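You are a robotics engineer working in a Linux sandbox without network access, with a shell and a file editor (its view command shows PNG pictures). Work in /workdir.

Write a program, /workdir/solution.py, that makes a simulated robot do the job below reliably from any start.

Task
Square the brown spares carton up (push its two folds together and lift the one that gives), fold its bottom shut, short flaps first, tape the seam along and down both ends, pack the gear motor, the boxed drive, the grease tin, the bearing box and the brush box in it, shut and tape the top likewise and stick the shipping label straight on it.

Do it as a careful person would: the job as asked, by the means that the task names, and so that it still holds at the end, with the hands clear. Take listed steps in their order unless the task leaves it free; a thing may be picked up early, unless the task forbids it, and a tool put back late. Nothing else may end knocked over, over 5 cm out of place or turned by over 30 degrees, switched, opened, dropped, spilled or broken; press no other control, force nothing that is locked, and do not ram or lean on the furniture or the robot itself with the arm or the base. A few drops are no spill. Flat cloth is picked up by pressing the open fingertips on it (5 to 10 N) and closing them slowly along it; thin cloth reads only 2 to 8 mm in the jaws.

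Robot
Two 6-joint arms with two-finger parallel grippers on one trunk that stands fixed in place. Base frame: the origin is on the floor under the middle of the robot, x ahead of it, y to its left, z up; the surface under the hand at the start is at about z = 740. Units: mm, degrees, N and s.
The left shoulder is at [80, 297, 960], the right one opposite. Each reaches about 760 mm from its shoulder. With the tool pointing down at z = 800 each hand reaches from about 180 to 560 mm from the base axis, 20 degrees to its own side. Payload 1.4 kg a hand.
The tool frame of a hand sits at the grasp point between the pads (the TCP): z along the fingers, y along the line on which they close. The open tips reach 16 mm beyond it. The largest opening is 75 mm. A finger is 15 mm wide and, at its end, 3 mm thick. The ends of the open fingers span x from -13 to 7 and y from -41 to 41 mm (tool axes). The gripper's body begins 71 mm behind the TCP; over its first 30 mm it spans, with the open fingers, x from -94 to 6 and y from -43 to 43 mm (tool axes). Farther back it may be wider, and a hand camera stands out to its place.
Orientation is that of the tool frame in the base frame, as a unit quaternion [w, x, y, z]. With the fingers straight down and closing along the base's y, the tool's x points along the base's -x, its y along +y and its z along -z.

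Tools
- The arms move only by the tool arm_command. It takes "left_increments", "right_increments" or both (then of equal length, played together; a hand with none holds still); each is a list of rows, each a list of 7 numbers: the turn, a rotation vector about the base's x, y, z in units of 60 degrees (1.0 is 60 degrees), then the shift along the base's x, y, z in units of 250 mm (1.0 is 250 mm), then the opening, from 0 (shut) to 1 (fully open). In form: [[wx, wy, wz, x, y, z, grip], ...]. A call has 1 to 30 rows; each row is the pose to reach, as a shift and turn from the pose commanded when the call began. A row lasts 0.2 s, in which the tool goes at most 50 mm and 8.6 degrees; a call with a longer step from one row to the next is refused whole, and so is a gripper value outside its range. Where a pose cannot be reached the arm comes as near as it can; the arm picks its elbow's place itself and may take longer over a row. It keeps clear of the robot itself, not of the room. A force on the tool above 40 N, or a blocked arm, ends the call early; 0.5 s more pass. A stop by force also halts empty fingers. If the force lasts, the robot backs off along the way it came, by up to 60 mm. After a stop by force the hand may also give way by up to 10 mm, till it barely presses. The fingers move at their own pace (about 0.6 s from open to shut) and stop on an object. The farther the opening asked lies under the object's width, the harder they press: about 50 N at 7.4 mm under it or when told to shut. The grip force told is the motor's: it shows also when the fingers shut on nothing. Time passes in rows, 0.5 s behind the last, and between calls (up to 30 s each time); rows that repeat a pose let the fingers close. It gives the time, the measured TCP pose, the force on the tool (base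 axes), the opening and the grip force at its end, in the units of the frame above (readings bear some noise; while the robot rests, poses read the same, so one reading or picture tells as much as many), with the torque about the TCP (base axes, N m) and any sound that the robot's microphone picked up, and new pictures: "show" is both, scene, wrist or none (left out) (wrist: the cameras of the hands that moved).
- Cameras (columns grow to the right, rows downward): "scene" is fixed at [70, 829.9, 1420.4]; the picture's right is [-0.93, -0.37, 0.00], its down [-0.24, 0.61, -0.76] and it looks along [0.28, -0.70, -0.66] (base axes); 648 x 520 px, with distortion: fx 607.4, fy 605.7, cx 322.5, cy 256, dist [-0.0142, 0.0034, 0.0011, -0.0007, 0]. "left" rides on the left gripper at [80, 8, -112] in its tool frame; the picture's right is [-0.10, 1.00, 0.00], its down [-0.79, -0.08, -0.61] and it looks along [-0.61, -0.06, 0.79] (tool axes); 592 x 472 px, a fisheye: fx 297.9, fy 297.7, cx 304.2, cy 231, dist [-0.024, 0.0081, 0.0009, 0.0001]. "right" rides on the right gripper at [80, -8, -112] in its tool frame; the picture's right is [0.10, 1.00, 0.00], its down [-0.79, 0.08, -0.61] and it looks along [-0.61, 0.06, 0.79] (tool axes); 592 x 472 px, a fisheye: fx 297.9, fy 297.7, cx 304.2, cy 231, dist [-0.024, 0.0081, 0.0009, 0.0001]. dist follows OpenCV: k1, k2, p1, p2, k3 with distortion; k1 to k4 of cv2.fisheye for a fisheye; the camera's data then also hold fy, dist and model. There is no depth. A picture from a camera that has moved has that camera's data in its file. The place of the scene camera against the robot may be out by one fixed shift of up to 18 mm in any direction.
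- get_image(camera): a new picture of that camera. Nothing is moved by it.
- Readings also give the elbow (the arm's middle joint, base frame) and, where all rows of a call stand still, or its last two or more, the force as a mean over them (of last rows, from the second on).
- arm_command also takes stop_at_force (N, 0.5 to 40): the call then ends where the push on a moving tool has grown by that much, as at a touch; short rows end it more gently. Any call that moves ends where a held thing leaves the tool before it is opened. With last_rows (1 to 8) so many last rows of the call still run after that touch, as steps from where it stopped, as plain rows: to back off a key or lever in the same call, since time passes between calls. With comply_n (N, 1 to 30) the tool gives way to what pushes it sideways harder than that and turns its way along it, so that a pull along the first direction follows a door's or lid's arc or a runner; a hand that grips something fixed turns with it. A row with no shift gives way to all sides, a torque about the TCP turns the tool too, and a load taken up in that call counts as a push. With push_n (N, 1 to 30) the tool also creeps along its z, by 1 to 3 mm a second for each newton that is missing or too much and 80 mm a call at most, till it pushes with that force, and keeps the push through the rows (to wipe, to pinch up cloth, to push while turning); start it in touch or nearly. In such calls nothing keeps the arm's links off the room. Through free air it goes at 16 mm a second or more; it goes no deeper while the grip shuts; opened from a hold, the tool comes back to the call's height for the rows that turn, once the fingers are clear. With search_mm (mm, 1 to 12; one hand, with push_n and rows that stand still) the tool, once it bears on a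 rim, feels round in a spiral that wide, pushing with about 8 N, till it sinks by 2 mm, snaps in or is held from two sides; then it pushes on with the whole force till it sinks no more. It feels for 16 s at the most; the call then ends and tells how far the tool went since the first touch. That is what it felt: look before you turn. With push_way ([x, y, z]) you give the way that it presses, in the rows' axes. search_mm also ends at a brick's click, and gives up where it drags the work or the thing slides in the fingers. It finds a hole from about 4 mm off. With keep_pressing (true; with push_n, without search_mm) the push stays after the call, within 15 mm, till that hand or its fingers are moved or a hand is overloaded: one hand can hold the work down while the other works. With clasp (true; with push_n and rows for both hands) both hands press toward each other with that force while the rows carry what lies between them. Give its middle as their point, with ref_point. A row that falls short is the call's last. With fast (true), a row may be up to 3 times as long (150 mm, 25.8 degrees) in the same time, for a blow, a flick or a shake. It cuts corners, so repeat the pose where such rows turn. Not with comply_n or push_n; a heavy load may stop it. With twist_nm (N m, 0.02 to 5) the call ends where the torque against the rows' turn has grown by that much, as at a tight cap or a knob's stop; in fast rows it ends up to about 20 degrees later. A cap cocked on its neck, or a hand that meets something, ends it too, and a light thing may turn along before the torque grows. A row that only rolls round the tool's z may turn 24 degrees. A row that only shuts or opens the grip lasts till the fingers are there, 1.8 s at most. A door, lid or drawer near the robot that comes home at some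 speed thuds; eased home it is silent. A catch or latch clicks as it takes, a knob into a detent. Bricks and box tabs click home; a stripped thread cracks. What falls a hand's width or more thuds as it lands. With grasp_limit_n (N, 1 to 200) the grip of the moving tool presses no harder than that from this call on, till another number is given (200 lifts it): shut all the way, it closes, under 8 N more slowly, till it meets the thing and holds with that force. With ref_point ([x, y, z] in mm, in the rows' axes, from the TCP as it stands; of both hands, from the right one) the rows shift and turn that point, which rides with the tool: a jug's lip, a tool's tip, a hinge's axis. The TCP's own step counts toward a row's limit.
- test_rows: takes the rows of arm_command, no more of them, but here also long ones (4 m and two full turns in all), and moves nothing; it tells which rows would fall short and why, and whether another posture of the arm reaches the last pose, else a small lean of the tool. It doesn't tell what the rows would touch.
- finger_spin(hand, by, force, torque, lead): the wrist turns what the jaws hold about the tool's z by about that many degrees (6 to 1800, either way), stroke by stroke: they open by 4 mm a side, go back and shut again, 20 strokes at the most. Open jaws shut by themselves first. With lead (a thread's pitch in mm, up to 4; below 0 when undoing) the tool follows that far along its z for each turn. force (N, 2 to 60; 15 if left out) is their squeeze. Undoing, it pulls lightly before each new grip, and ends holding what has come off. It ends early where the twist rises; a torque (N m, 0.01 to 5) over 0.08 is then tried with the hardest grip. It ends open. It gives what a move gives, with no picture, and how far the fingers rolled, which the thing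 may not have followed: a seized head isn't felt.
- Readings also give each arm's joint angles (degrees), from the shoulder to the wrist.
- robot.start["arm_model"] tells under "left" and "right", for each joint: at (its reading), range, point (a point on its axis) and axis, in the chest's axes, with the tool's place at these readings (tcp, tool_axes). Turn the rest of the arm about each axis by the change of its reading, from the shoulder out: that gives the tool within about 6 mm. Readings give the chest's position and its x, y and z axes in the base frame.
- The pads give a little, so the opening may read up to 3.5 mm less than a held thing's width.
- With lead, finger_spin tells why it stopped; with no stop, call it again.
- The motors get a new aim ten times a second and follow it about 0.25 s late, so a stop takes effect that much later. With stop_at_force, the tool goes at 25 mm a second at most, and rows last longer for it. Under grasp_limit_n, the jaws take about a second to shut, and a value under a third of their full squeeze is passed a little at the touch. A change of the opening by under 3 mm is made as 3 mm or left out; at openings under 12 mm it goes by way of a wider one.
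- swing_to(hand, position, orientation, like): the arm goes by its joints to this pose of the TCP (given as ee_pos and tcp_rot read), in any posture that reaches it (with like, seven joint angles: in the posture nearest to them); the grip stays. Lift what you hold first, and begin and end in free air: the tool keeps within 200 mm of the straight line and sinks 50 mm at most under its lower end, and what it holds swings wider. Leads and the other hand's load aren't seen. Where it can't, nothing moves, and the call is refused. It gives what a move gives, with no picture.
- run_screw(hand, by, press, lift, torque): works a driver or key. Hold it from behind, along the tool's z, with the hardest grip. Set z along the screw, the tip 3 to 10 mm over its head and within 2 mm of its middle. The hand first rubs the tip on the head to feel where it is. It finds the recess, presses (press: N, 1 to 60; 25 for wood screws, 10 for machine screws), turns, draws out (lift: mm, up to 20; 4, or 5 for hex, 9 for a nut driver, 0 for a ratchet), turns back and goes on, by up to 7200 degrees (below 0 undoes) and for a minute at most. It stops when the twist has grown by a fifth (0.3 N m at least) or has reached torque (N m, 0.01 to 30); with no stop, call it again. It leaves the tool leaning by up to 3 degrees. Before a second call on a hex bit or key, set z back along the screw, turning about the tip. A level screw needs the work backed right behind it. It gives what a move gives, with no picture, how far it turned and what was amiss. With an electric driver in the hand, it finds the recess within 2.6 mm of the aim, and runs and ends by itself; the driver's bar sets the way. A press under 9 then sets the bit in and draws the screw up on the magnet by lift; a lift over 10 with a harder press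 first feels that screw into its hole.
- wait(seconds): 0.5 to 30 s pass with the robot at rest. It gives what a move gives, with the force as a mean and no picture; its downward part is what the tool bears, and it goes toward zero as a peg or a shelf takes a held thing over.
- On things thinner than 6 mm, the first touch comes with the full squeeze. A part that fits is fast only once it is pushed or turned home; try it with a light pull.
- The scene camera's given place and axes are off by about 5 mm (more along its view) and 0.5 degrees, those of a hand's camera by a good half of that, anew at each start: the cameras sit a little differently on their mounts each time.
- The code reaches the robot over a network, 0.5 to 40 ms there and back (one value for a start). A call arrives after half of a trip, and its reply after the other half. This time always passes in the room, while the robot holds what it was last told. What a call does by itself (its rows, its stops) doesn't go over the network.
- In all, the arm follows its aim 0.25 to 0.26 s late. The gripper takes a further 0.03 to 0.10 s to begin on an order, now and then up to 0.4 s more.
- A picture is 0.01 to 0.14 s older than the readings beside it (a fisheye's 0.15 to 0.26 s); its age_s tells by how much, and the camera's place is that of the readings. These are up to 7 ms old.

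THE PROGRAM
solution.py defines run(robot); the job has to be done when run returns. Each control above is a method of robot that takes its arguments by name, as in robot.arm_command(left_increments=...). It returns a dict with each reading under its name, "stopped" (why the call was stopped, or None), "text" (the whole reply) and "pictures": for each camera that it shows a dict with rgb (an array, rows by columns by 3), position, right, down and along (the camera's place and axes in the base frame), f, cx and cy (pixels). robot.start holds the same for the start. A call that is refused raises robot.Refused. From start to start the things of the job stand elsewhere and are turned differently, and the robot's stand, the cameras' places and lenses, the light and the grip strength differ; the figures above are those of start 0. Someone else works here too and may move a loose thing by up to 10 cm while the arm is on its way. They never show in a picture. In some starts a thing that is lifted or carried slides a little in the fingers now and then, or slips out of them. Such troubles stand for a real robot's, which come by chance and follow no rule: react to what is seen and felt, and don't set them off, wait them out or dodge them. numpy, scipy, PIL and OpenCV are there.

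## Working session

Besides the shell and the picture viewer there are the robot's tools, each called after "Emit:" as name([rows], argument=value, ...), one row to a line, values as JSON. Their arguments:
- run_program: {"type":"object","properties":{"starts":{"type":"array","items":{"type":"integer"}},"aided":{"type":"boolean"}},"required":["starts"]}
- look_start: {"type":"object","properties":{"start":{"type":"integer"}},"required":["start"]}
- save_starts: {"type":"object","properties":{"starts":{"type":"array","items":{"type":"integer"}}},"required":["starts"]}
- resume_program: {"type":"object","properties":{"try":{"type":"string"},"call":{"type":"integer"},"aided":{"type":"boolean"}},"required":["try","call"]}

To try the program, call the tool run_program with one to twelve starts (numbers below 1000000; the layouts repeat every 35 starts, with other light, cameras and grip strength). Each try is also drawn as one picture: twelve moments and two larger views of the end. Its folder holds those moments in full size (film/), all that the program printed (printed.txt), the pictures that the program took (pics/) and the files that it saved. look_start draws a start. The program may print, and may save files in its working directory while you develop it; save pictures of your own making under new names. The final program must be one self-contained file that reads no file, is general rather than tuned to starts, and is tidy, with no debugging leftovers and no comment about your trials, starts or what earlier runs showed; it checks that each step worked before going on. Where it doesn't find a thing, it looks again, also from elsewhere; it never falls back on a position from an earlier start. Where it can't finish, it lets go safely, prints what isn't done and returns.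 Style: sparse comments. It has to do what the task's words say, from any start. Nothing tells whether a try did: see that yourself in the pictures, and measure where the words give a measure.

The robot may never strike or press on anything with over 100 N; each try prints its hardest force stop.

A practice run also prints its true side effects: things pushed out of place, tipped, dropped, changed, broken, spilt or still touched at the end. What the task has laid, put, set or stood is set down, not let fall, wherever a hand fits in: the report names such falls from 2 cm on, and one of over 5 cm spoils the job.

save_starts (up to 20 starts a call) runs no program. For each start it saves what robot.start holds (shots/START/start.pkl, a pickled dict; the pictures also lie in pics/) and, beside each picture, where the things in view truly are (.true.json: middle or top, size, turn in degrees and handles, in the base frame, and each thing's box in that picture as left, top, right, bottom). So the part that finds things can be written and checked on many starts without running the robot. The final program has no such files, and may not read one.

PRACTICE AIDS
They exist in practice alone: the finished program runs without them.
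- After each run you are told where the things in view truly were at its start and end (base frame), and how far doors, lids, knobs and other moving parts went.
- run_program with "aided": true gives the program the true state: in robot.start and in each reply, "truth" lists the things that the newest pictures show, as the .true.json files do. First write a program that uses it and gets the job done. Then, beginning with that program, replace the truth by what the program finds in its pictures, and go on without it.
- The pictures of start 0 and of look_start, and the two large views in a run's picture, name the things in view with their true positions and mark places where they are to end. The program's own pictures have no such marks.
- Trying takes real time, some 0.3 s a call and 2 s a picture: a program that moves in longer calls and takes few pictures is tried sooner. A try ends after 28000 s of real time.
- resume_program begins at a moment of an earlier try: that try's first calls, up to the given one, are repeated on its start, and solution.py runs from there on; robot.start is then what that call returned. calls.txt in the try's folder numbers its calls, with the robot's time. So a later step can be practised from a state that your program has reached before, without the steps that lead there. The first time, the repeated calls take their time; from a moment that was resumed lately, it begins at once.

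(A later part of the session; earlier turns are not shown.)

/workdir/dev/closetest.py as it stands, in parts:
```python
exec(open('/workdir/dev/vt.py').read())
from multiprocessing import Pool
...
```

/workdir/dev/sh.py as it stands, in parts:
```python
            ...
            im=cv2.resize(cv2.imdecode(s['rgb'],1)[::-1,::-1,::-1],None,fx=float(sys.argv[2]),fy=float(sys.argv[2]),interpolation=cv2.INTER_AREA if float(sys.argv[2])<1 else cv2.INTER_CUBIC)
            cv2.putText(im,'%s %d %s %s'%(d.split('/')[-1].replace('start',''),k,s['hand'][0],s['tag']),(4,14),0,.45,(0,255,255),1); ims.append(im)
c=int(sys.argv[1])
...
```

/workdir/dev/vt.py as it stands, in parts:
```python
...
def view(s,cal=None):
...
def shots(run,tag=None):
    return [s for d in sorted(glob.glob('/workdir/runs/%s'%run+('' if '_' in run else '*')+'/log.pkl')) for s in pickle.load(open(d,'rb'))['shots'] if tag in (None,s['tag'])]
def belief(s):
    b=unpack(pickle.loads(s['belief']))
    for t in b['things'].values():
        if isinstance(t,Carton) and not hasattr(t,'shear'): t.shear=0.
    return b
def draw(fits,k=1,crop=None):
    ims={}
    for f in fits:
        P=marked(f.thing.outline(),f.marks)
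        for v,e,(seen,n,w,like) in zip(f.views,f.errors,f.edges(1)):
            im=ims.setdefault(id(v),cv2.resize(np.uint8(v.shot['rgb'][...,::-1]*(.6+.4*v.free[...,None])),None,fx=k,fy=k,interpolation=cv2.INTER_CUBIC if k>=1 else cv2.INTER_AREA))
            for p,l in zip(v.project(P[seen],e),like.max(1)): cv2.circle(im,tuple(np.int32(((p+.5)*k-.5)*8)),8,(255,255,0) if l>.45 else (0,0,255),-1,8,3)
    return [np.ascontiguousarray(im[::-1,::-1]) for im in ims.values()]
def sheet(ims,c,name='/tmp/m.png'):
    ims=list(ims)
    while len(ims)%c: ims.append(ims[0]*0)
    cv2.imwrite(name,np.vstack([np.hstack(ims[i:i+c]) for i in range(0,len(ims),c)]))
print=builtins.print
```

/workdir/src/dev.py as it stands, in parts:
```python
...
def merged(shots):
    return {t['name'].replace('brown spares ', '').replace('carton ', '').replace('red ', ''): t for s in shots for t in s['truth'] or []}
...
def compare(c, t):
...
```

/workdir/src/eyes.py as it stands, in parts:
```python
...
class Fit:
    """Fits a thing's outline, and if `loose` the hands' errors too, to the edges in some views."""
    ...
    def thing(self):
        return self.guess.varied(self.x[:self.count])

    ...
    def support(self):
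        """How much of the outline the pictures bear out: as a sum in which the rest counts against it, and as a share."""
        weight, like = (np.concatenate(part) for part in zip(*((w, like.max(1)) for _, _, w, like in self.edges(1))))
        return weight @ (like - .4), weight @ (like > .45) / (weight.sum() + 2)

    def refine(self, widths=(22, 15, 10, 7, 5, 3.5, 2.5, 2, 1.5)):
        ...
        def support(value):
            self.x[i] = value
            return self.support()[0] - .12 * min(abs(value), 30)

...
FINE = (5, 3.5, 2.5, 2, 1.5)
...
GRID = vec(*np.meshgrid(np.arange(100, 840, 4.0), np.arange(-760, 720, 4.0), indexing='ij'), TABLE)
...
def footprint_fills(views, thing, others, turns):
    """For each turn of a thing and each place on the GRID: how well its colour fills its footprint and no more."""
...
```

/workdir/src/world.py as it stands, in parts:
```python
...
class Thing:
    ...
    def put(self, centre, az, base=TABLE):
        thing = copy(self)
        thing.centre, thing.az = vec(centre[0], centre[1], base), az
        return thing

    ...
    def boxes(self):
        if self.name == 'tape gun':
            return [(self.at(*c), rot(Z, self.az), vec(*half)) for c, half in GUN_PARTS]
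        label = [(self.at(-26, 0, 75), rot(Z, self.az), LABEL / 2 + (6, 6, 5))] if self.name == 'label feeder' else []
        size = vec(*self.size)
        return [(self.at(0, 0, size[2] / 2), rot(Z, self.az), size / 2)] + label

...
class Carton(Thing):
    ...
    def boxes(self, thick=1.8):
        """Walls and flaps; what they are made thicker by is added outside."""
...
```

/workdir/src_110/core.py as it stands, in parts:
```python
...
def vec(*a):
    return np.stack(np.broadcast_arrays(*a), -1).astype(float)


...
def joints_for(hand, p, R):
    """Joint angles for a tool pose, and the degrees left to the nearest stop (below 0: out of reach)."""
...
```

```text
truly, at the end (base frame, mm): brown spares carton middle [438.0, 79.0, 792.0], turned -25.0 degrees; shipping label middle [420.0, 28.0, 845.0], turned -116.0 degrees; brown spares carton back top flap middle [386.0, -33.0, 843.0], turned to 90.2 degrees (shut 90.0, open 0.0); brown spares carton left top flap middle [334.0, 37.0, 839.0], turned to 90.0 degrees (shut 90.0, open 0.0); brown spares carton back wall middle [368.0, -69.0, 792.0], turned to 90.0 degrees (shut 90.0, open 0.0); red tape gun middle [478.0, -338.0, 769.0], turned 3.0 degrees; brown spares carton left wall middle [297.0, 54.0, 792.0], turned to 90.0 degrees (shut 90.0, open 0.0); brown spares carton front top flap middle [420.0, 42.0, 843.0], turned to 90.3 degrees (shut 90.0, open 0.0); brown spares carton right top flap middle [472.0, -27.0, 839.0], turned to 90.0 degrees (shut 90.0, open 0.0); label feeder middle [555.0, 244.0, 777.0], turned -79.0 degrees; brown spares carton right wall middle [509.0, -45.0, 792.0], turned to 90.0 degrees (shut 90.0, open 0.0)
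truly, parts that move: brown spares carton right wall turns from 90 (shut) to 0 (open) degrees: 2 at the start, 2 to 135 on the way, 90 at the end; brown spares carton right bottom flap turns from 90 (shut) to 0 (open) degrees: -0 at the start, -0 to 142.4 on the way, 89.7 at the end; brown spares carton right top flap turns from 90 (shut) to 0 (open) degrees: -0 at the start, -73.1 to 122.9 on the way, 90 at the end; brown spares carton back wall turns from 90 (shut) to 0 (open) degrees: 178 at the start, 45 to 178 on the way, 90 at the end; brown spares carton back bottom flap turns from 90 (shut) to 0 (open) degrees: 0 at the start, -2.4 to 90.3 on the way, 90 at the end; brown spares carton back top flap turns from 90 (shut) to 0 (open) degrees: 0 at the start, -7.6 to 90.3 on the way, 90.2 at the end; brown spares carton left bottom flap turns from 90 (shut) to 0 (open) degrees: 0 at the start, 0 to 142.7 on the way, 89.7 at the end; brown spares carton left wall turns from 90 (shut) to 0 (open) degrees: 2 at the start, 2 to 135 on the way, 90 at the end

start 8: the program ran to its end; ended at 1010 s after 518 calls; force stops 0; side effects: none; picture: runs/111_start8/film.png
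truly, at the start (base frame, mm): brown spares carton middle [488.0, 54.0, 742.0], turned -67.0 degrees; gear motor middle [438.0, -447.0, 760.0], turned -79.0 degrees; brown spares carton inside top [447.0, 36.0, 823.0], turned -67.0 degrees; boxed drive middle [416.0, 347.0, 756.0], turned 94.0 degrees; grease tin middle [668.0, -451.0, 760.0], turned -133.0 degrees; bearing box middle [459.0, 238.0, 754.0], turned -150.0 degrees; brush box middle [562.0, 355.0, 751.0], turned 91.0 degrees; shipping label middle [675.0, 303.0, 815.0], turned -69.0 degrees; red tape gun middle [579.0, -295.0, 769.0], turned 9.0 degrees; brown spares carton right bottom flap middle [485.0, -160.0, 745.0], turned to -0.0 degrees (shut 90.0, open 0.0); brown spares carton back bottom flap middle [467.0, -129.0, 751.0], turned to 0.0 degrees (shut 90.0, open 0.0)
truly, at the end (base frame, mm): brown spares carton middle [486.0, 72.0, 792.0], turned -26.0 degrees; shipping label middle [463.0, 24.0, 845.0], turned -118.0 degrees; brown spares carton left top flap middle [381.0, 32.0, 839.0], turned to 90.0 degrees (shut 90.0, open 0.0); brown spares carton left wall middle [345.0, 50.0, 792.0], turned to 90.3 degrees (shut 90.0, open 0.0); brown spares carton back top flap middle [431.0, -38.0, 843.0], turned to 90.2 degrees (shut 90.0, open 0.0); brown spares carton back wall middle [413.0, -75.0, 792.0], turned to 89.7 degrees (shut 90.0, open 0.0); brown spares carton front top flap middle [468.0, 35.0, 843.0], turned to 90.3 degrees (shut 90.0, open 0.0); brown spares carton right top flap middle [518.0, -35.0, 839.0], turned to 90.0 degrees (shut 90.0, open 0.0); red tape gun middle [587.0, -297.0, 769.0], turned 9.0 degrees; brown spares carton right wall middle [555.0, -53.0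, 792.0], turned to 90.3 degrees (shut 90.0, open 0.0)
truly, parts that move: brown spares carton right bottom flap turns from 90 (shut) to 0 (open) degrees: -0 at the start, -0.1 to 143.2 on the way, 89.7 at the end; brown spares carton back bottom flap turns from 90 (shut) to 0 (open) degrees: 0 at the start, -3.6 to 90.3 on the way, 90 at the end; brown spares carton left bottom flap turns from 90 (shut) to 0 (open) degrees: 0 at the start, 0 to 144.7 on the way, 89.7 at the end; brown spares carton left wall turns from 90 (shut) to 0 (open) degrees: 2 at the start, 2 to 135 on the way, 90.3 at the end; brown spares carton front bottom flap turns from 90 (shut) to 0 (open) degrees: 0 at the start, -2.3 to 90.3 on the way, 90 at the end; brown spares carton left top flap turns from 90 (shut) to 0 (open) degrees: 0 at the start, -73.4 to 130.6 on the way, 90 at the end; brown spares carton back wall turns from 90 (shut) to 0 (open) degrees: 178 at the start, 45 to 178 on the way, 89.7 at the end; brown spares carton right wall turns from 90 (shut) to 0 (open) degrees: 2 at the start, 2 to 135 on the way, 90.3 at the end
AGAIN t=614 pack the brush box the brush box has moved ['pack:1918', 'carry:1877', 'confirm:1095']

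start 9: the program ran to its end; ended at 962 s after 495 calls; force stops 0; side effects: none; picture: runs/111_start9/film.png
truly, at the start (base frame, mm): brown spares carton middle [535.0, 180.0, 742.0], turned -90.0 degrees; gear motor middle [477.0, -348.0, 760.0], turned -40.0 degrees; brown spares carton inside top [490.0, 180.0, 823.0], turned -90.0 degrees; boxed drive middle [480.0, 353.0, 756.0], turned 50.0 degrees; grease tin middle [641.0, -350.0, 760.0], turned 135.0 degrees; bearing box middle [518.0, 530.0, 754.0], turned -102.0 degrees; brush box middle [398.0, 492.0, 751.0], turned -9.0 degrees; shipping label middle [655.0, 395.0, 815.0], turned -90.0 degrees; brown spares carton back bottom flap middle [444.0, 20.0, 751.0], turned to 0.0 degrees (shut 90.0, open 0.0); brown spares carton right bottom flap middle [448.0, -15.0, 745.0], turned to -0.0 degrees (shut 90.0, open 0.0); brown spares carton front bottom flap middle [444.0, 180.0, 742.0], turned to 0.0 degrees (shut 90.0, open 0.0); brown spares carton back wall middle [535.0, 20.0, 751.0], turned to 178.0 degrees (shut 90.0, open 0.0); brown spares carton left bottom flap middle [448.0, 215.0, 748.0], turned to 0.0 degrees (shut 90.0, open 0.0); brown spares carton left wall middle [535.0, 215.0, 748.0], turned to 2.0 degrees (shut 90.0, open 0.0); red tape gun middle [559.0, -196.0, 769.0], turned 10.0 degrees; brown spares carton back top flap middle [626.0, 20.0, 751.0], turned to 0.0 degrees (shut 90.0, open 0.0)
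truly, at the end (base frame, mm): brown spares carton middle [481.0, 82.0, 792.0], turned -26.0 degrees; shipping label middle [460.0, 33.0, 845.0], turned -115.0 degrees; brown spares carton left top flap middle [375.0, 42.0, 839.0], turned to 90.0 degrees (shut 90.0, open 0.0); brown spares carton left wall middle [339.0, 60.0, 792.0], turned to 90.6 degrees (shut 90.0, open 0.0); brown spares carton back top flap middle [425.0, -28.0, 843.0], turned to 90.2 degrees (shut 90.0, open 0.0); brown spares carton back wall middle [407.0, -64.0, 792.0], turned to 89.4 degrees (shut 90.0, open 0.0); brown spares carton front top flap middle [463.0, 45.0, 843.0], turned to 90.3 degrees (shut 90.0, open 0.0); brown spares carton right top flap middle [512.0, -24.0, 839.0], turned to 90.0 degrees (shut 90.0, open 0.0); red tape gun middle [566.0, -183.0, 769.0], turned 11.0 degrees; brown spares carton right wall middle [548.0, -43.0, 792.0], turned to 90.6 degrees (shut 90.0, open 0.0)
truly, parts that move: brown spares carton back bottom flap turns from 90 (shut) to 0 (open) degrees: 0 at the start, -3.1 to 90.3 on the way, 90 at the end; brown spares carton right bottom flap turns from 90 (shut) to 0 (open) degrees: -0 at the start, -0 to 141.2 on the way, 89.7 at the end; brown spares carton front bottom flap turns from 90 (shut) to 0 (open) degrees: 0 at the start, -2.2 to 90.3 on the way, 90 at the end; brown spares carton back wall turns from 90 (shut) to 0 (open) degrees: 178 at the start, 45 to 178 on the way, 89.4 at the end; brown spares carton left bottom flap turns from 90 (shut) to 0 (open) degrees: 0 at the start, 0 to 143.6 on the way, 89.7 at the end; brown spares carton left wall turns from 90 (shut) to 0 (open) degrees: 2 at the start, 2 to 135 on the way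, 90.6 at the end; brown spares carton back top flap turns from 90 (shut) to 0 (open) degrees: 0 at the start, -7.9 to 90.3 on the way, 90.2 at the end; brown spares carton left top flap turns from 90 (shut) to 0 (open) degrees: 0 at the start, -73 to 128.7 on the way, 90 at the end

start 10: the program ran to its end; ended at 949 s after 498 calls; force stops 1, the hardest at 41 N; side effects: none; picture: runs/111_start10/film.png
truly, at the start (base frame, mm): brown spares carton middle [485.0, 130.0, 742.0], turned -90.0 degrees; gear motor middle [547.0, -428.0, 760.0], turned 8.0 degrees; brown spares carton inside top [440.0, 130.0, 823.0], turned -90.0 degrees; boxed drive middle [455.0, 317.0, 756.0], turned -110.0 degrees; grease tin middle [415.0, -430.0, 760.0], turned 8.0 degrees; bearing box middle [344.0, 483.0, 754.0], turned -127.0 degrees; brush box middle [437.0, 407.0, 751.0], turned 62.0 degrees; shipping label middle [605.0, 345.0, 815.0], turned -90.0 degrees; red tape gun middle [509.0, -246.0, 769.0], turned 10.0 degrees; brown spares carton right bottom flap middle [398.0, -65.0, 745.0], turned to -0.0 degrees (shut 90.0, open 0.0); brown spares carton back bottom flap middle [394.0, -30.0, 751.0], turned to 0.0 degrees (shut 90.0, open 0.0); brown spares carton right wall middle [485.0, -65.0, 745.0], turned to 2.0 degrees (shut 90.0, open 0.0); brown spares carton left bottom flap middle [398.0, 165.0, 748.0], turned to 0.0 degrees (shut 90.0, open 0.0)
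truly, at the end (base frame, mm): brown spares carton middle [429.0, 89.0, 792.0], turned -25.0 degrees; shipping label middle [413.0, 39.0, 845.0], turned -116.0 degrees; brown spares carton left top flap middle [327.0, 47.0, 839.0], turned to 90.0 degrees (shut 90.0, open 0.0); brown spares carton front top flap middle [412.0, 52.0, 843.0], turned to 90.3 degrees (shut 90.0, open 0.0); brown spares carton back top flap middle [380.0, -24.0, 843.0], turned to 90.2 degrees (shut 90.0, open 0.0); brown spares carton back wall middle [362.0, -61.0, 792.0], turned to 91.3 degrees (shut 90.0, open 0.0); brown spares carton left wall middle [290.0, 64.0, 792.0], turned to 88.7 degrees (shut 90.0, open 0.0); red tape gun middle [517.0, -236.0, 769.0], turned 11.0 degrees; brown spares carton right top flap middle [464.0, -19.0, 839.0], turned to 90.0 degrees (shut 90.0, open 0.0); brown spares carton right wall middle [502.0, -36.0, 792.0], turned to 88.7 degrees (shut 90.0, open 0.0); label feeder middle [630.0, 345.0, 777.0], turned -90.0 degrees
truly, parts that move: brown spares carton right bottom flap turns from 90 (shut) to 0 (open) degrees: -0 at the start, -0 to 140.4 on the way, 89.7 at the end; brown spares carton back bottom flap turns from 90 (shut) to 0 (open) degrees: 0 at the start, -2.9 to 90.3 on the way, 90 at the end; brown spares carton right wall turns from 90 (shut) to 0 (open) degrees: 2 at the start, 2 to 135 on the way, 88.7 at the end; brown spares carton left bottom flap turns from 90 (shut) to 0 (open) degrees: 0 at the start, 0 to 145.6 on the way, 89.7 at the end; brown spares carton front bottom flap turns from 90 (shut) to 0 (open) degrees: 0 at the start, -5.3 to 90.3 on the way, 90 at the end; brown spares carton left wall turns from 90 (shut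) to 0 (open) degrees: 2 at the start, 2 to 135 on the way, 88.7 at the end; brown spares carton left top flap turns from 90 (shut) to 0 (open) degrees: 0 at the start, -72.6 to 131.9 on the way, 90 at the end; brown spares carton back wall turns from 90 (shut) to 0 (open) degrees: 178 at the start, 45 to 178 on the way, 91.3 at the end
AGAIN t=703 fold the long top flaps stopped in row 2 (right hand): the force on the tool passed its limit at 41 N (the readings are from after the ['fold_long:1403', 'fold_pair:1337', 'track:380']

start 11: the program ran to its end; ended at 985 s after 524 calls; force stops 0; side effects: none; picture: runs/111_start11/film.png
truly, at the start (base frame, mm): brown spares carton middle [453.0, 119.0, 742.0], turned -77.0 degrees; gear motor middle [336.0, -418.0, 760.0], turned 79.0 degrees; brown spares carton inside top [409.0, 108.0, 823.0], turned -77.0 degrees; boxed drive middle [350.0, 323.0, 756.0], turned -147.0 degrees; grease tin middle [464.0, -408.0, 760.0], turned 76.0 degrees; bearing box middle [624.0, 452.0, 754.0], turned -142.0 degrees; brush box middle [486.0, 303.0, 751.0], turned 138.0 degrees; shipping label middle [610.0, 277.0, 815.0], turned -81.0 degrees; red tape gun middle [482.0, -255.0, 769.0], turned 3.0 degrees; brown spares carton right bottom flap middle [412.0, -91.0, 745.0], turned to -0.0 degrees (shut 90.0, open 0.0); brown spares carton back bottom flap middle [400.0, -58.0, 751.0], turned to 0.0 degrees (shut 90.0, open 0.0)
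truly, at the end (base frame, mm): brown spares carton middle [445.0, 53.0, 792.0], turned -31.0 degrees; shipping label middle [424.0, 5.0, 845.0], turned -122.0 degrees; brown spares carton back top flap middle [381.0, -52.0, 843.0], turned to 90.2 degrees (shut 90.0, open 0.0); brown spares carton left top flap middle [337.0, 22.0, 839.0], turned to 90.0 degrees (shut 90.0, open 0.0); brown spares carton back wall middle [360.0, -87.0, 792.0], turned to 90.1 degrees (shut 90.0, open 0.0); brown spares carton left wall middle [303.0, 44.0, 792.0], turned to 89.9 degrees (shut 90.0, open 0.0); brown spares carton front top flap middle [424.0, 18.0, 843.0], turned to 90.3 degrees (shut 90.0, open 0.0); red tape gun middle [487.0, -267.0, 769.0], turned 3.0 degrees; brown spares carton right top flap middle [468.0, -56.0, 839.0], turned to 90.0 degrees (shut 90.0, open 0.0); brown spares carton right wall middle [502.0, -78.0, 792.0], turned to 89.9 degrees (shut 90.0, open 0.0); label feeder middle [635.0, 281.0, 777.0], turned -81.0 degrees
truly, parts that move: brown spares carton right bottom flap turns from 90 (shut) to 0 (open) degrees: -0 at the start, -0 to 141.3 on the way, 89.7 at the end; brown spares carton back bottom flap turns from 90 (shut) to 0 (open) degrees: 0 at the start, -3.4 to 90.3 on the way, 90 at the end; brown spares carton left bottom flap turns from 90 (shut) to 0 (open) degrees: 0 at the start, 0 to 144.4 on the way, 89.7 at the end; brown spares carton left wall turns from 90 (shut) to 0 (open) degrees: 2 at the start, 2 to 135 on the way, 89.9 at the end; brown spares carton front bottom flap turns from 90 (shut) to 0 (open) degrees: 0 at the start, -6.4 to 90.3 on the way, 90 at the end; brown spares carton left top flap turns from 90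 (shut) to 0 (open) degrees: 0 at the start, -73.6 to 123 on the way, 90 at the end; brown spares carton right wall turns from 90 (shut) to 0 (open) degrees: 2 at the start, 2 to 135 on the way, 89.9 at the end; brown spares carton front top flap turns from 90 (shut) to 0 (open) degrees: 0 at the start, -4.3 to 90.3 on the way, 90.3 at the end
AGAIN t=520 pack the bearing box stopped in row 1 (left hand): the arm was blocked (hand on something outside); the commanded pose is now the m ['pack:1918', 'carry:1882', 'track:380']
AGAIN t=895 stick the label on the label feeder has moved ['stick_label:1624', 'take_label:1616', 'confirm:1095']

start 12: the program ran to its end; ended at 1079 s after 584 calls; force stops 0; side effects: none; picture: runs/111_start12/film.png
truly, at the start (base frame, mm): gear motor middle [627.0, -464.0, 760.0], turned -111.0 degrees; brown spares carton inside top [477.0, 75.0, 823.0], turned -100.0 degrees; boxed drive middle [474.0, 256.0, 756.0], turned -61.0 degrees; grease tin middle [448.0, -432.0, 760.0], turned -71.0 degrees; bearing box middle [381.0, 302.0, 754.0], turned -34.0 degrees; brush box middle [472.0, 411.0, 751.0], turned 165.0 degrees; shipping label middle [615.0, 346.0, 815.0], turned -89.0 degrees; red tape gun middle [509.0, -296.0, 769.0], turned 10.0 degrees; brown spares carton right bottom flap middle [402.0, -110.0, 745.0], turned to -0.0 degrees (shut 90.0, open 0.0); brown spares carton right wall middle [488.0, -125.0, 745.0], turned to 2.0 degrees (shut 90.0, open 0.0); brown spares carton back bottom flap middle [404.0, -75.0, 751.0], turned to 0.0 degrees (shut 90.0, open 0.0)
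truly, at the end (base frame, mm): brown spares carton middle [434.0, 63.0, 792.0], turned -30.0 degrees; shipping label middle [418.0, 16.0, 845.0], turned -120.0 degrees; brown spares carton left top flap middle [329.0, 29.0, 839.0], turned to 90.0 degrees (shut 90.0, open 0.0); brown spares carton back top flap middle [375.0, -45.0, 843.0], turned to 90.2 degrees (shut 90.0, open 0.0); brown spares carton back wall middle [355.0, -81.0, 792.0], turned to 90.7 degrees (shut 90.0, open 0.0); brown spares carton left wall middle [293.0, 49.0, 792.0], turned to 89.3 degrees (shut 90.0, open 0.0); brown spares carton front top flap middle [414.0, 27.0, 843.0], turned to 90.3 degrees (shut 90.0, open 0.0); brown spares carton right top flap middle [460.0, -47.0, 839.0], turned to 90.0 degrees (shut 90.0, open 0.0); red tape gun middle [510.0, -296.0, 769.0], turned 12.0 degrees; brown spares carton right wall middle [496.0, -67.0, 792.0], turned to 89.3 degrees (shut 90.0, open 0.0); label feeder middle [641.0, 346.0, 777.0], turned -89.0 degrees
truly, parts that move: brown spares carton right bottom flap turns from 90 (shut) to 0 (open) degrees: -0 at the start, -0 to 148 on the way, 89.7 at the end; brown spares carton right wall turns from 90 (shut) to 0 (open) degrees: 2 at the start, 2 to 135 on the way, 89.3 at the end; brown spares carton back bottom flap turns from 90 (shut) to 0 (open) degrees: 0 at the start, -2.7 to 90.3 on the way, 90 at the end; brown spares carton left bottom flap turns from 90 (shut) to 0 (open) degrees: 0 at the start, 0 to 145.6 on the way, 89.7 at the end; brown spares carton front bottom flap turns from 90 (shut) to 0 (open) degrees: 0 at the start, -2.1 to 90.3 on the way, 90 at the end; brown spares carton back wall turns from 90 (shut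) to 0 (open) degrees: 178 at the start, 45 to 178 on the way, 90.7 at the end; brown spares carton left wall turns from 90 (shut) to 0 (open) degrees: 2 at the start, 2 to 135 on the way, 89.3 at the end; brown spares carton back top flap turns from 90 (shut) to 0 (open) degrees: 0 at the start, -8.5 to 90.3 on the way, 90.2 at the end
AGAIN t=432 pack the gear motor the gear motor has moved ['pack:1914', 'carry:1877', 'confirm:1095']
AGAIN t=529 pack the grease tin the grease tin has moved ['pack:1918', 'carry:1877', 'confirm:1095']
AGAIN t=577 pack the bearing box stopped in row 6 (left hand): the held thing left the tool; the commanded pose is now the measured one ['pack:1918', 'carry:1888', 'move:355']
AGAIN t=818 tape the top the roller is not to be seen ['tape:1548', 'roller_miss:2108', 'roller_miss:1516']
AGAIN t=1038 put the gun back stopped in row 7 (right hand): the held thing left the tool; the commanded pose is now the measured one ['return_gun:1592', 'take_gun:1464', 'move:355']
```

```bash
cd /workdir; for n in 0 1 2 3 5 6 7 8 9 10 11 12; do echo "== $n: $(grep -c FAILED runs/111_start$n/log.txt) $(grep '  down' runs/111_start$n/log.txt | sed 's/.*down//' | tr -d '\n' | sed 's/  */ /g; s/\.[0-9]*//g')"; grep '  IN' runs/111_start$n/log.txt | tail -5 | sed 's/.*IN //; s/  */ /g; s/\.0//g; s/\. / /g' | cut -c1-3,10-70 | tr '\n' ';'; echo; done
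```

```text
== 0: 0  [ 0 4 -0] [-0 -0 2] [ 1 1 -2] [7 5 4] [-0 0 -3] [-0 -0 1]
gear [ 3 15 0.] -174 {'tilt': 0};boxve [ 3 -6 0.] 172 {'tilt': 0};gren [6 5 0.] -175 {'tilt': 0};beaox [-1 -1 0.] 1 {'tilt': 0};bru [ 1 -7 -2.] 10 {'tilt': 3};
== 1: 0  [-0 2 -1] [-1 -1 -1] [-0 -0 -3] [ 0 -1 4] [ 0 -0 -1]
gear [3 7 0.] 3 {'tilt': 0};boxve [ 4 -9 0.] -9 {'tilt': 0};gren [-0 3 0.] 90 {'tilt': 0};beaox [-1 -5 0.] 0 {'tilt': 0};bru [ 2 -6 -3.] 178 {'tilt': 0};
== 2: 0  [-4 -2 -4] [ 0 -0 1] [ 6 -3 4] [ 0 0 -2] [5 0 0] [ 2 -1 4] [ 0 -1 -1]
gear [-6 -3 -0.] 11 {'tilt': 0};boxve [ 4 -8 -0.] 5 {'tilt': 0};gren [ 5 -2 -0.] -1 {'tilt': 0};beaox [-0 -6 -0.] 5 {'tilt': 0};bru [-3 4 -3.] -176 {'tilt': 0};
== 3: 0  [ 1 2 -1] [ 6 -5 8] [ 0 0 -1] [ 1 -1 0 ] [-0 0 -0] [ 0 -0 -2]
gear [-10 6 0.] 177 {'tilt': 0};boxve [ 6 -16 0.] -6 {'tilt': 0};gren [ 2 -7 0.] -119 {'tilt': 0};beaox [ 1 -7 0.] 178 {'tilt': 0};bru [ 0 7 -3.] 179 {'tilt': 0};
== 5: 0  [ 1 4 -0 ] [-1 -1 -2] [ 0 -5 19] [-3 -7 20] [0 0 1] [ 0 -0 -1] [ 1 0 -3 ]
gear [3 6 0.] -1 {'tilt': 0};boxve [ 7 -20 0.] -1 {'tilt': 0};gren [2 0 0.] 23 {'tilt': 0};beaox [ 3 -8 0.] -90 {'tilt': 0};bru [-2 -1 -3.] 90 {'tilt': 0};
== 6: 0  [3 4 0] [0 0 1] [ 1 -2 1] [ 0 0 -2] [ 0 -0 -1] [ 0 -0 1]
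gear [ 5 -0 0.] 0 {'tilt': 0};boxve [ 5 -5 0.] -5 {'tilt': 0};gren [ 5 -8 0.] 106 {'tilt': 0};beaox [-2 -7 0.] 2 {'tilt': 0};bru [-2 -2 -3.] 6 {'tilt': 0};
== 7: 0  [ 2 1 -1 ] [-1 -2 2 ] [-2 -0 -2] [ 0 -2 0] [-1 0 -2]
gear [ 6 5 -0.] 8 {'tilt': 0};boxve [ 3 -6 -0.] 177 {'tilt': 0};gren [ 2 -2 -0.] -86 {'tilt': 0};beaox [ -4 -11 -0.] -86 {'tilt': 0};bru [-1 0 -3.] 9 {'tilt': 0};
== 8: 0  [3 1 1] [ 3 -5 3] [ 0 1 -3] [ 1 1 -2] [ 0 1 -1] [ 3 -0 0] [ 1 -0 0]
gear [5 4 0.] 1 {'tilt': 0};boxve [ 3 -13 0.] -1 {'tilt': 0};gren [4 2 0.] 55 {'tilt': 0};beaox [5 6 0.] 92 {'tilt': 0};bru [-1 1 -3.] 3 {'tilt': 0};
== 9: 0  [0 2 0] [ 2 -2 2] [-0 -0 -3] [ 0 0 -1] [-0 -0 -2 ] [ 2 0 -1]
gear [ 2 4 -0.] 6 {'tilt': 0};boxve [ 5 -11 -0.] 1 {'tilt': 0};gren [ 2 5 -0.] -36 {'tilt': 0};beaox [ 3 -12 -0.] 89 {'tilt': 0};bru [ 2 1 -3.] -178 {'tilt': 0};
== 10: 0  [ 0 4 -0] [-0 -0 -3] [ 0 2 -2] [-0 -1 -2] [ 0 0 -1]
gear [3 3 0.] 6 {'tilt': 0};boxve [ 2 -7 0.] 178 {'tilt': 0};gren [2 6 0.] 26 {'tilt': 0};beaox [ 3 -12 0.] 2 {'tilt': 0};bru [-2 3 -3.] 1 {'tilt': 0};
== 11: 0  [ 1 2 -1] [-0 -2 13] [ 3 -5 14] [ 0 0 -2] [4 2 2] [ 2 -3 4] [2 0 1 ] [-1 1 -2]
gear [ 5 18 0.] 176 {'tilt': 0};boxve [ 11 -11 13.] 168 {'tilt': 19};gren [ 8 -0 0.] 84 {'tilt': 0};beaox [ 8 -6 0.] -4 {'tilt': 0};bru [-2 -2 -3.] -1 {'tilt': 0};
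== 12: 0  [ 0 0 -3] [-2 2 -1] [ 3 -2 2 ] [-0 -0 -3] [ 0 0 -3] [ 1 1 -1]
gear [-3 -2 0.] -2 {'tilt': 0};boxve [ 5 -6 0.] 179 {'tilt': 0};gren [ 2 -2 0.] -109 {'tilt': 0};beaox [-1 -7 0.] 180 {'tilt': 0};bru [-3 6 -3.] 2 {'tilt': 0};
```

```bash
cd /workdir; sed -n '/\[18\]/,/\[19\]/p' runs/111_start10/log.txt | cut -c1-230; echo; sed -n '/\[14\]/,/\[15\]/p' runs/111_start11/log.txt | cut -c1-200; echo; sed -n '/\[19\]/,/AGAIN/p' runs/111_start12/log.txt | cut -c1-200
```

```text
[18] fold the long top flaps t=685
  fork [14.9 12.7  0.2] 13.0
   >> 701 stopped in row 2 (right hand): the force on the tool passed its limit at 41 N (the readings are from after the stop); the commanded pose is now the measured one
AGAIN t=703 fold the long top flaps stopped in row 2 (right hand): the force on the tool passed its limit at 41 N (the readings are from after the ['fold_long:1403', 'fold_pair:1337', 'track:380']
    fit carton 0.97;  seen moved [ 7. -2.] -7 cart(-5,-7,-2) sh2 [84. 30. 87.  0.] | c[421.  -2. 792.] az-31 tip180 lean0 w[88.7] bb=90 fb=90 ft=30 lt=86 rb=89 rt=82
  turn 14.7 right 9.6
    fit carton 0.96;  seen moved [ 8. -7.] -2 cart(-3,-8,-2) sh2 [83. 30. 87. -1.] | c[416.   0. 792.] az-25 tip180 lean0 w[88.7] bb=90 fb=90 ft=30 lt=86 rb=89 rt=82
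  fork [15.  12.3  0. ] 13.0
  ~ over c[416.   1. 792.] az-25 tip180 lean0 w[88.7] bb=90 bt=90 fb=90 ft=90 lt=90 rb=89 rt=90 l[21. -9. 30.] r[-3.  4. 17.]
    fit carton 0.98;  seen moved [-3.  2.] -1 cart(-6,-7,-2) sh2 [89. 51. 88. 51.] | c[416.   1. 792.] az-25 tip180 lean0 w[88.7] bb=90 bt=48 fb=90 ft=50 lt=88 rb=89 rt=88
[19] tape the top t=749

[14] pack the bearing box t=505
  plan left -5.6 [ 9.9 16.5 10.  19.6  5.1]
  spot moved [-1. 24.] -1 bear(-26,34,2)
  trail [ 0.2  0.5 -2.8] [ -8.   -3.6 -14.2]
    find bearing box 0.29 0.55 0.85;  UNSPOTTED moved [0. 0.] 0 bear(-26,34,2)
  trail [ 0.2  0.5 -2.8] [  5.7   0.  -10.5]
   >> 519 stopped in row 1 (left hand): the arm was blocked (hand on something outside); the commanded pose is now the measured one
AGAIN t=520 pack the bearing box stopped in row 1 (left hand): the arm was blocked (hand on something outside); the commanded pose is now the m ['pack:1918', 'carry:1882', 'track:380']
    fit carton 0.61;  seen moved [-2.  1.] 0 cart(-7,11,2) sh0 [-41.  -0. -36. 100.] | c[412. -14. 792.] az86 tip180 lean0 w[89.9] lt=-35 rb=89 rt=-35
  spot moved [9. 1.] -5 bear(-32,36,3)
  plan left -45.0 [ -4.    6.2 -13.6  24.   17.8]
  room [0. 0. 0.] 5.0 5.0
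  relay 8.8 0 [329.9  26.6   0. ]
  spot moved [  2. -12.] -2 bear(-30,24,1)
  trail [-1.3 -1.3 -2.1] [ 1.2 -2.2 -2.1]
  spot moved [1. 1.] 1 bear(-29,25,2)
  trail [-1.3 -1.3 -2.1] [-1.6 -0.1 -2.7]
  lifted 41.8 [ 0.1 -1.7  3.5]
  down [4.  2.1 2.4]
  plan left -21.7 [39.5 19.2 -9.8 18.  16.6]
  spot moved [12.  5.] 1 bear(-31,17,2)
  trail [ 1.5  0.3 -0.6] [ 2.3  0.4 -1.6]
  spot moved [ 0. -2.] -1 bear(-31,16,1)
  trail [ 1.5  0.3 -0.6] [-0.8 -1.4 -2.1]
  lifted 41.8 [-1.  -0.6 -5.9]
  down [ 2.7 -3.   4.8]
    fit carton 0.98;  seen moved [-17.   2.] 1 cart(-8,10,2) sh0 [-37.  -1. -36.  -3.] | c[396. -12. 792.] az86 tip180 lean0 w[89.9] lt=-35 rb=89 rt=-35
    IN bearing box [ 8. -6.  0.] -4.0 {'tilt': 0}
[15] pack the brush box t=593

[19] tape the top t=792
  spot moved [ 2. -3.] 0 tape(6,0,1)
  ~ gripped gun in hand: centre [-5.   5.  -3.7] handle [-5.6  6.  -3.8] 21.8 50.4
  ~ held c[402. -14. 792.] az-29 tip180 lean0 w[89.3] bb=90 bt=89 ft=90 lt=90 rb=89 rt=90 l[ 64. -60.  58.] r[ -8.   1. -18.]
    roller 0.15;AGAIN t=818 tape the top the roller is not to be seen ['tape:1548', 'roller_miss:2108', 'roller_miss:1516']
```

```bash
cd /workdir; cat > /tmp/t33.py <<'EOF'
exec(open('/workdir/dev/vt.py').read())
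ims=[]
for run,t0,t1 in (('111_start11',505,540),('111_start12',812,819)):
  for s in shots(run):
    if t0<s['time']<=t1:
        im=np.ascontiguousarray(cv2.imdecode(s['rgb'],1)[::-1,::-1,::-1]); cv2.putText(im,'%s %d %s'%(run[-2:],s['time'],s['hand']),(5,25),0,.8,(0,255,255),2); ims.append(cv2.resize(im,None,fx=.65,fy=.65,interpolation=cv2.INTER_AREA))
        print(run,s['time'],s['hand'],s['tag'],np.round(s['poses'][s['hand']][0]),np.round(joints_for(s['hand'],*s['poses'][s['hand']][:2])[0]))
sheet(ims,3)
EOF
python /tmp/t33.py; tail -3 runs/111_start11/log.txt
```

```text
111_start11 505.3 left look/see_carton [ 365.   99. 1026.] [19. 15. 82. 69. 63. 21.]
111_start11 505.3 right look/see_carton [ 324.  -71. 1027.] [ 48.   6.  89.  64.  97. -30.]
111_start11 514.1 left confirm/carry [574. 489. 836.] [-31.  66.  44.  66.  66. 101.]
111_start11 515.9 left confirm/carry [593. 505. 810.] [-32.  76.  29.  68.  66.  99.]
111_start11 532.2 left look/see_carton [ 370.  108. 1025.] [14. 13. 89. 63. 56. 33.]
111_start11 532.2 right look/see_carton [ 361.  -99. 1030.] [22. 16. 78. 72. 67. 12.]
111_start11 538.3 left look/<genexpr> [525. 510. 905.] [-37.  40.  78.  43.  63.  88.]
111_start12 818.1 left roller_miss/roller_miss [361.  20. 857.] [ 44.  20. 112.  19.  97.  13.]
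[23] clear the hands t=983
offsets [-2.3  0.9  1.3  4.   1.3  0.2 -1.8  4.4 -0.8] [ 0.8 -0.1  0.5 -0.2 -0.7  2.5  0.8  1.5 -0.5]
wall {'arm_command': 1416, 'get_image': 172, 'wait': 129, 'swing_to': 2} cpu 83
```

View /tmp/m.png

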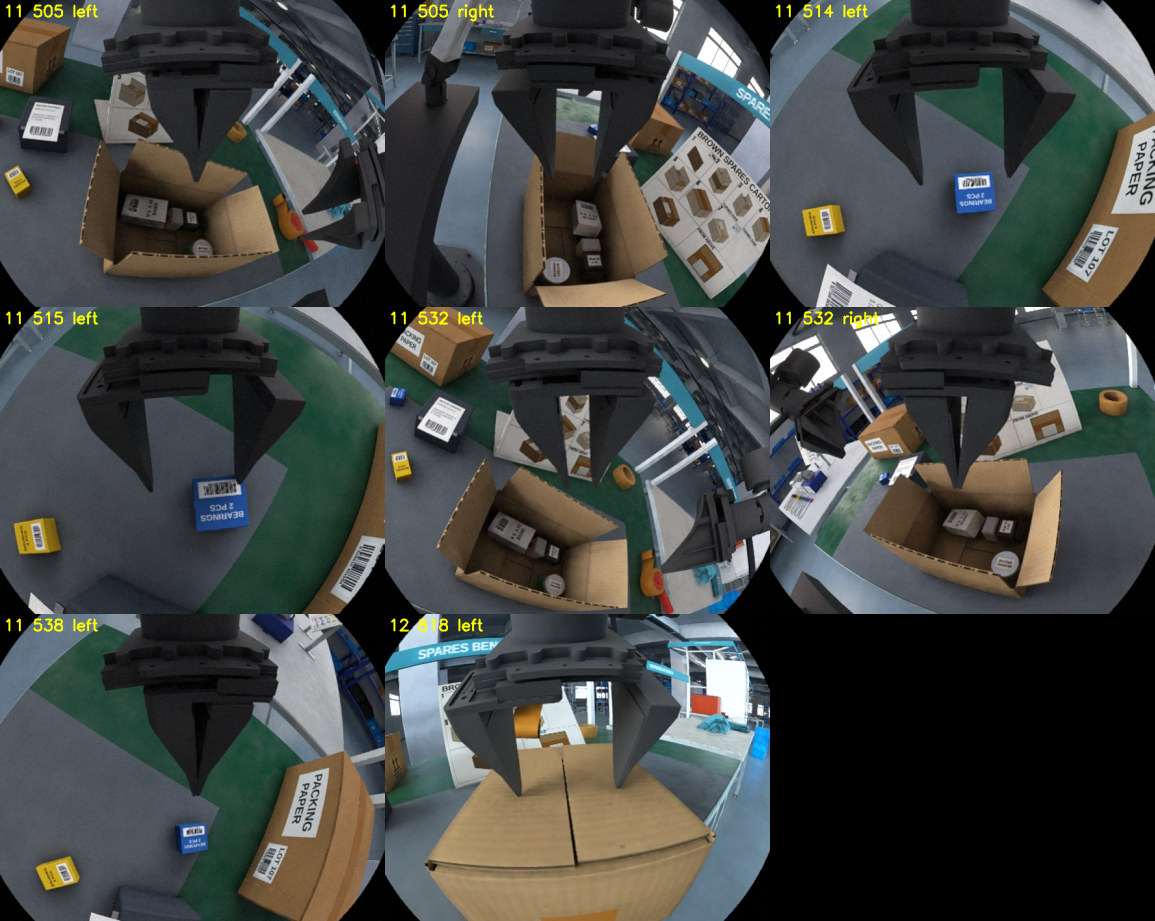

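View /workdir/runs/111_start12/film.png

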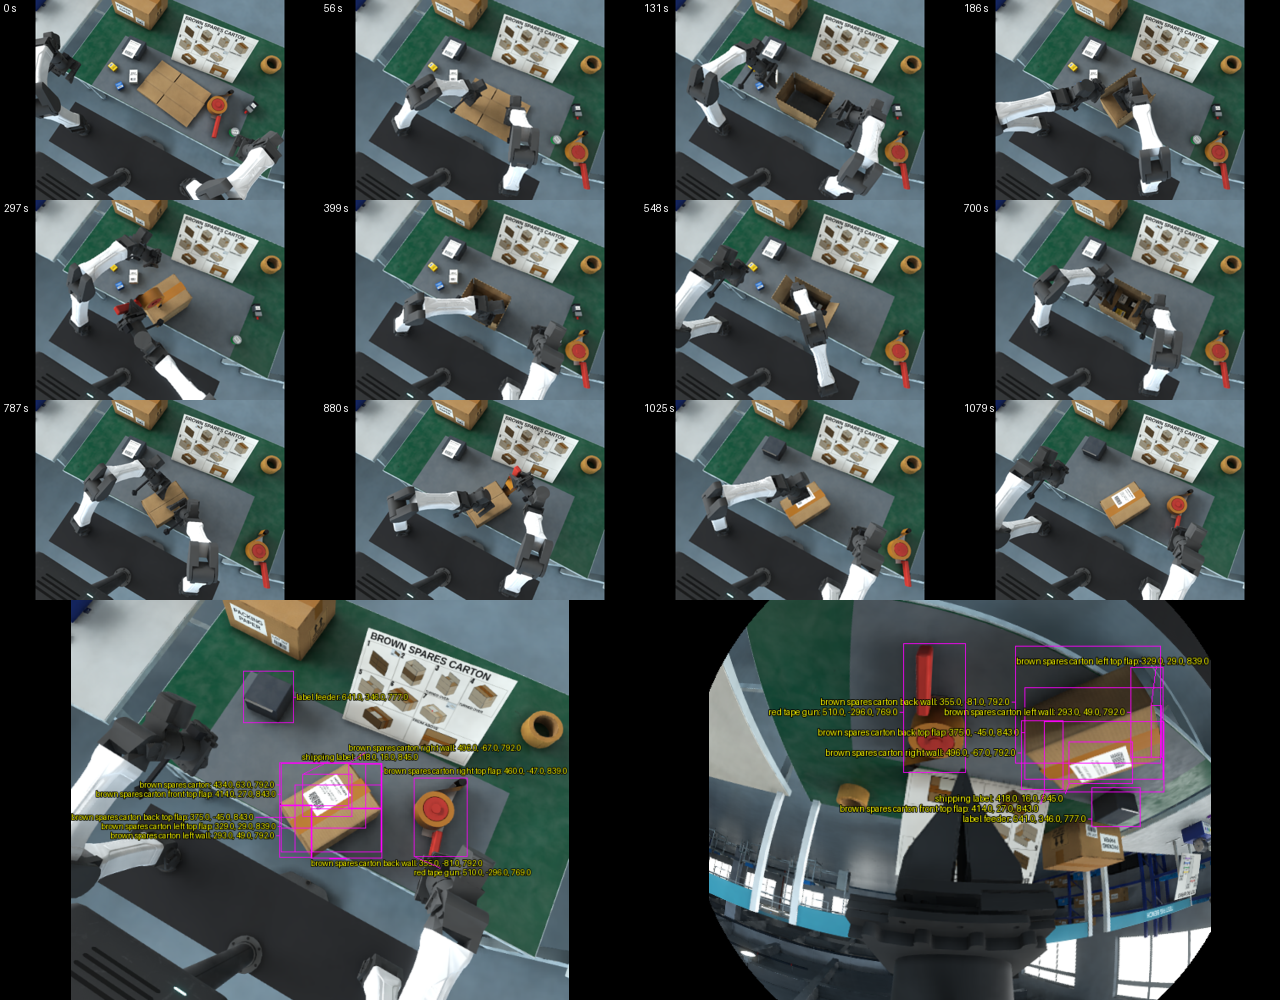

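```bash
cd /workdir; cat > /tmp/t34.py <<'EOF'
exec(open('/workdir/dev/vt.py').read())
def NOTE(*a): print('   ',*['%.2f'%x if isinstance(x,(float,np.floating)) else x for x in a])
ims=[]
for run,name,t0,t1 in (('111_start11','bearing box',510,517),):
  for s in shots(run):
    if t0<s['time']<=t1+1 and s['tag'].startswith('confirm'):
        v=view(s); b=belief(s); old=b['things'][name]; oth=[x for k,t in b['things'].items() if k!=name for x in t.boxes()]
        print(run,s['time'],compare(old,merged([s])), s['age_s'] if 'age_s' in s else '', s['poses']['left'][1][:,2])
        for d in ((0,0),(20,-10),(25,-20)):
            f0=Fit([v],old.put(old.centre+vec(*d,0),old.az),(30,30,15),True,oth).refine((15,10,7)+FINE); print('   own',f0.support(),f0.thing.centre-old.centre,f0.thing.az-old.az,f0.errors)
            ims+=draw([f0])
sheet([i[170:400,180:440] for i in ims],6)
EOF
python /tmp/t34.py; grep -n "51[0-9]\.\|52[0-3]\." runs/111_start11/calls.txt | cut -c1-120 | head -12
```

```text
111_start11 514.1 bear(-25,10,4) 0.171 [ 0.3 -0.3 -0.9]
   own (np.float64(15.219142284043635), np.float64(0.7515470472768769)) [-0.8 23.3  0. ] -1.6148876271185557 [[-0.1  0.1 -0.1  0.2 -0.9 -2. ]]
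   own (np.float64(-11.015827119238436), np.float64(0.09491871776702056)) [27.7 -6.7  0. ] -1.2482012919769119 [[ 0.   0.  -0.  -0.2 -0.1 -0. ]]
   own (np.float64(-11.015409245515956), np.float64(0.07235068790661335)) [ 17.2 -16.    0. ] -1.7861884727757484 [[ 0.   0.   0.   0.2 -0.2  0. ]]
111_start11 515.9 bear(-26,34,2) 0.176 [ 0.3 -0.3 -0.9]
   own (np.float64(-8.789741852388063), np.float64(0.08632368839383636)) [ 5.8 -0.3 -2. ] 5.328522915529881 [[ 0.   0.  -0.  -0.1  0.   0.1]]
   own (np.float64(-12.306230764056616), np.float64(0.11869660122175957)) [16.5 -0.8 -2. ] 0.1660736147598172 [[-0.   0.  -0.   0.1 -0.3  0. ]]
   own (np.float64(-12.061107699963324), np.float64(0.02142414531043885)) [ 16.9 -10.8  -2. ] 0.2881646075578672 [[-0.  -0.  -0.   0.2 -0.3  0.1]]
275:275 514.1 s arm_command
276:276 514.1 s get_image
277:277 515.9 s arm_command
278:278 515.9 s get_image
279:279 517.5 s arm_command
280:280 518.7 s arm_command
281:281 519.4 s swing_to
282:282 520.1 s swing_to
283:283 521.2 s arm_command
284:284 523.7 s arm_command
```

```bash
cd /workdir; cat >> /tmp/t34.py <<'EOF'
f=None
def NOTE(*a): pass
fl=list(footprint_fills([v],old,oth,np.arange(0,90,12)-90.)); k,i,j=np.unravel_index(np.argmax(fl),np.shape(fl)); print(GRID[i,j],old.centre)
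f=Fit([v],old.put(GRID[i,j],old.az),(30,30,15),True,oth).refine((15,10,7)+FINE); print(f.support(),f.thing.centre,f.errors); ims+=draw([f])
sheet([ims[k][170:420,180:440] for k in (0,3,6)],3)
EOF
python /tmp/t34.py | tail -2
```

```text
[636. 500. 740.] [597.9 486.1 742. ]
(np.float64(4.151856956508141), np.float64(0.4592247130926231)) [638.5 505.2 740. ] [[-0.   0.  -0.  -0.  -0.2 -0.4]]
```

View /tmp/m.png

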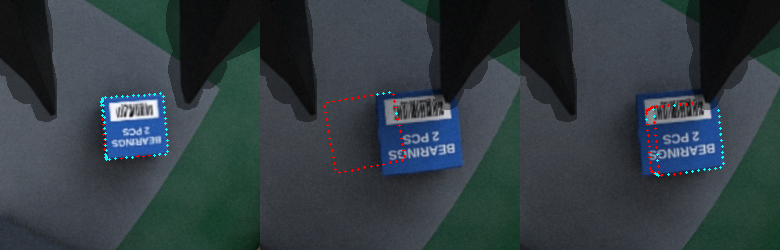

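```bash
cd /workdir; cat > /tmp/t35.py <<'EOF'
import glob,re,collections
c=collections.Counter()
for f in sorted(glob.glob('/workdir/runs/11[01]_*/log.txt')):
    step=''
    for l in open(f):
        if l.startswith('['): step=l.split(' t=')[0]
        m=re.findall(r'fit (?:flat |lying )?(?:carton|tube) ([\d.]+)',l)
        if m:
            s=max(map(float,m)); c[round(s*20)/20]+=1
            if s<.8: print(f.split('/')[-2],step[:24],s,l.split('; ')[-1][:110].strip())
print(sorted(c.items()))
EOF
python /tmp/t35.py
```

```text
110_start18 [20] stick the label on 0.68 seen moved [4. 4.] 2 cart(12,13,2) sh1 [96. 91. 90. 78.] | c[392.  -5. 792.] az-28 tip180 lean0 w[89.7] bt=90
110_start22 [7] tape the bottom 0.79 seen moved [-11.   9.] 0 cart(1,-3,-2) sh1 [84. 91. 85. 87.] | c[446.  75. 871.] az-18 tip0 lean-0 w[89.8] bb
110_start22 [20] stick the label on 0.73 seen moved [ 2. -2.] 1 cart(6,-8,-2) sh1 [96. 91. 90. 80.] | c[443.  70. 792.] az-18 tip180 lean-0 w[89.7] bt
110_start24 [20] stick the label on 0.76 seen moved [ 0. -5.] 1 cart(6,9,2) sh1 [96. 91. 80. 99.] | c[450. -14. 792.] az-31 tip180 lean0 w[90.1] bt=90
110_start25 [20] stick the label on 0.63 seen moved [ 0. -4.] 0 cart(5,-1,0) sh-1 [90. 85. 90. 89.] | c[398.   9. 792.] az-28 tip180 lean0 w[90.8] bt=
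110_start28 [20] stick the label on 0.7 seen moved [-1. -3.] 0 cart(3,11,1) sh1 [90. 91. 90. 99.] | c[468. -21. 792.] az-30 tip180 lean-0 w[89.0] bt=
110_start31 [20] stick the label on 0.77 seen moved [-1. -3.] 0 cart(-16,-6,-1) sh0 [49. 88. 83. 89.] | c[412.   5. 792.] az-25 tip180 lean-0 w[90.2]
110_start32 [20] stick the label on 0.76 seen moved [-1. -7.] 0 cart(-5,-7,-1) sh2 [90. 83. 85. 92.] | c[400.  -5. 792.] az-26 tip180 lean0 w[89.0] bt
110_start33 [20] stick the label on 0.79 seen moved [-4. -3.] 0 cart(-1,12,2) sh1 [85. 90. 90. 94.] | c[442. -12. 792.] az-30 tip180 lean-0 w[89.9] bt
110_start4 [6] fold the long bottom 0.78 seen moved [-1. -0.] -3 cart(-2,1,0) sh1 [99. 51. 86. 50.] | c[408.  -4. 871.] az-26 tip0 lean-0 w[89.9] bb=5
111_start0 [20] stick the label on 0.6 seen moved [ 5. -1.] 1 cart(1,2,0) sh-2 [95. 93. 50. 74.] | c[402.   3. 792.] az-26 tip180 lean0 w[90.5] bt=9
111_start11 [14] pack the bearing bo 0.61 seen moved [-2.  1.] 0 cart(-7,11,2) sh0 [-41.  -0. -36. 100.] | c[412. -14. 792.] az86 tip180 lean0 w[89.9]
111_start11 [20] stick the label on 0.78 seen moved [-6. -2.] 0 cart(-11,11,2) sh0 [90. 83. 83. 94.] | c[407. -21. 792.] az-32 tip180 lean-0 w[89.9] b
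111_start2 [19] tape the top 0.79 seen moved [-7.  1.] 0 cart(7,-16,-3) sh1 [83. 92. 85. 87.] | c[447.  57. 792.] az-20 tip180 lean0 w[90.5] bt
111_start2 [20] stick the label on 0.69 seen moved [7. 5.] 1 cart(13,-12,-2) sh-1 [90. 91. 90. 84.] | c[447.  57. 792.] az-20 tip180 lean0 w[90.5] bt
111_start3 [20] stick the label on 0.75 seen moved [-4. -6.] 0 cart(-11,-6,-1) sh0 [91. 90. 90. 91.] | c[407.  13. 792.] az-25 tip180 lean0 w[88.1] b
111_start6 [2] square the carton 0.79 seen moved [ 2. -4.] 0 flat(-3,5,0) sh0 [] | c[395. -65. 718.] az-1 tip90 lean42 w[2.0]
111_start7 [7] tape the bottom 0.79 seen moved [-19.  12.] 2 cart(-6,-6,-2) sh0 [81. 90. 85. 93.] | c[405.  24. 871.] az-23 tip0 lean-0 w[90.0] b
111_start8 [7] tape the bottom 0.79 seen moved [-5.  6.] -2 cart(-7,5,-1) sh2 [89. 87. 86. 88.] | c[466.  -1. 871.] az-29 tip0 lean0 w[90.3] bb=9
111_start9 [20] stick the label on 0.78 seen moved [ 0. -8.] 1 cart(-1,-12,0) sh0 [91. 91. 90. 98.] | c[444.   7. 792.] az-26 tip180 lean0 w[90.6] bt
[(0.6, 2), (0.65, 1), (0.7, 3), (0.75, 5), (0.8, 40), (0.85, 105), (0.9, 184), (0.95, 272), (1.0, 67)]
```

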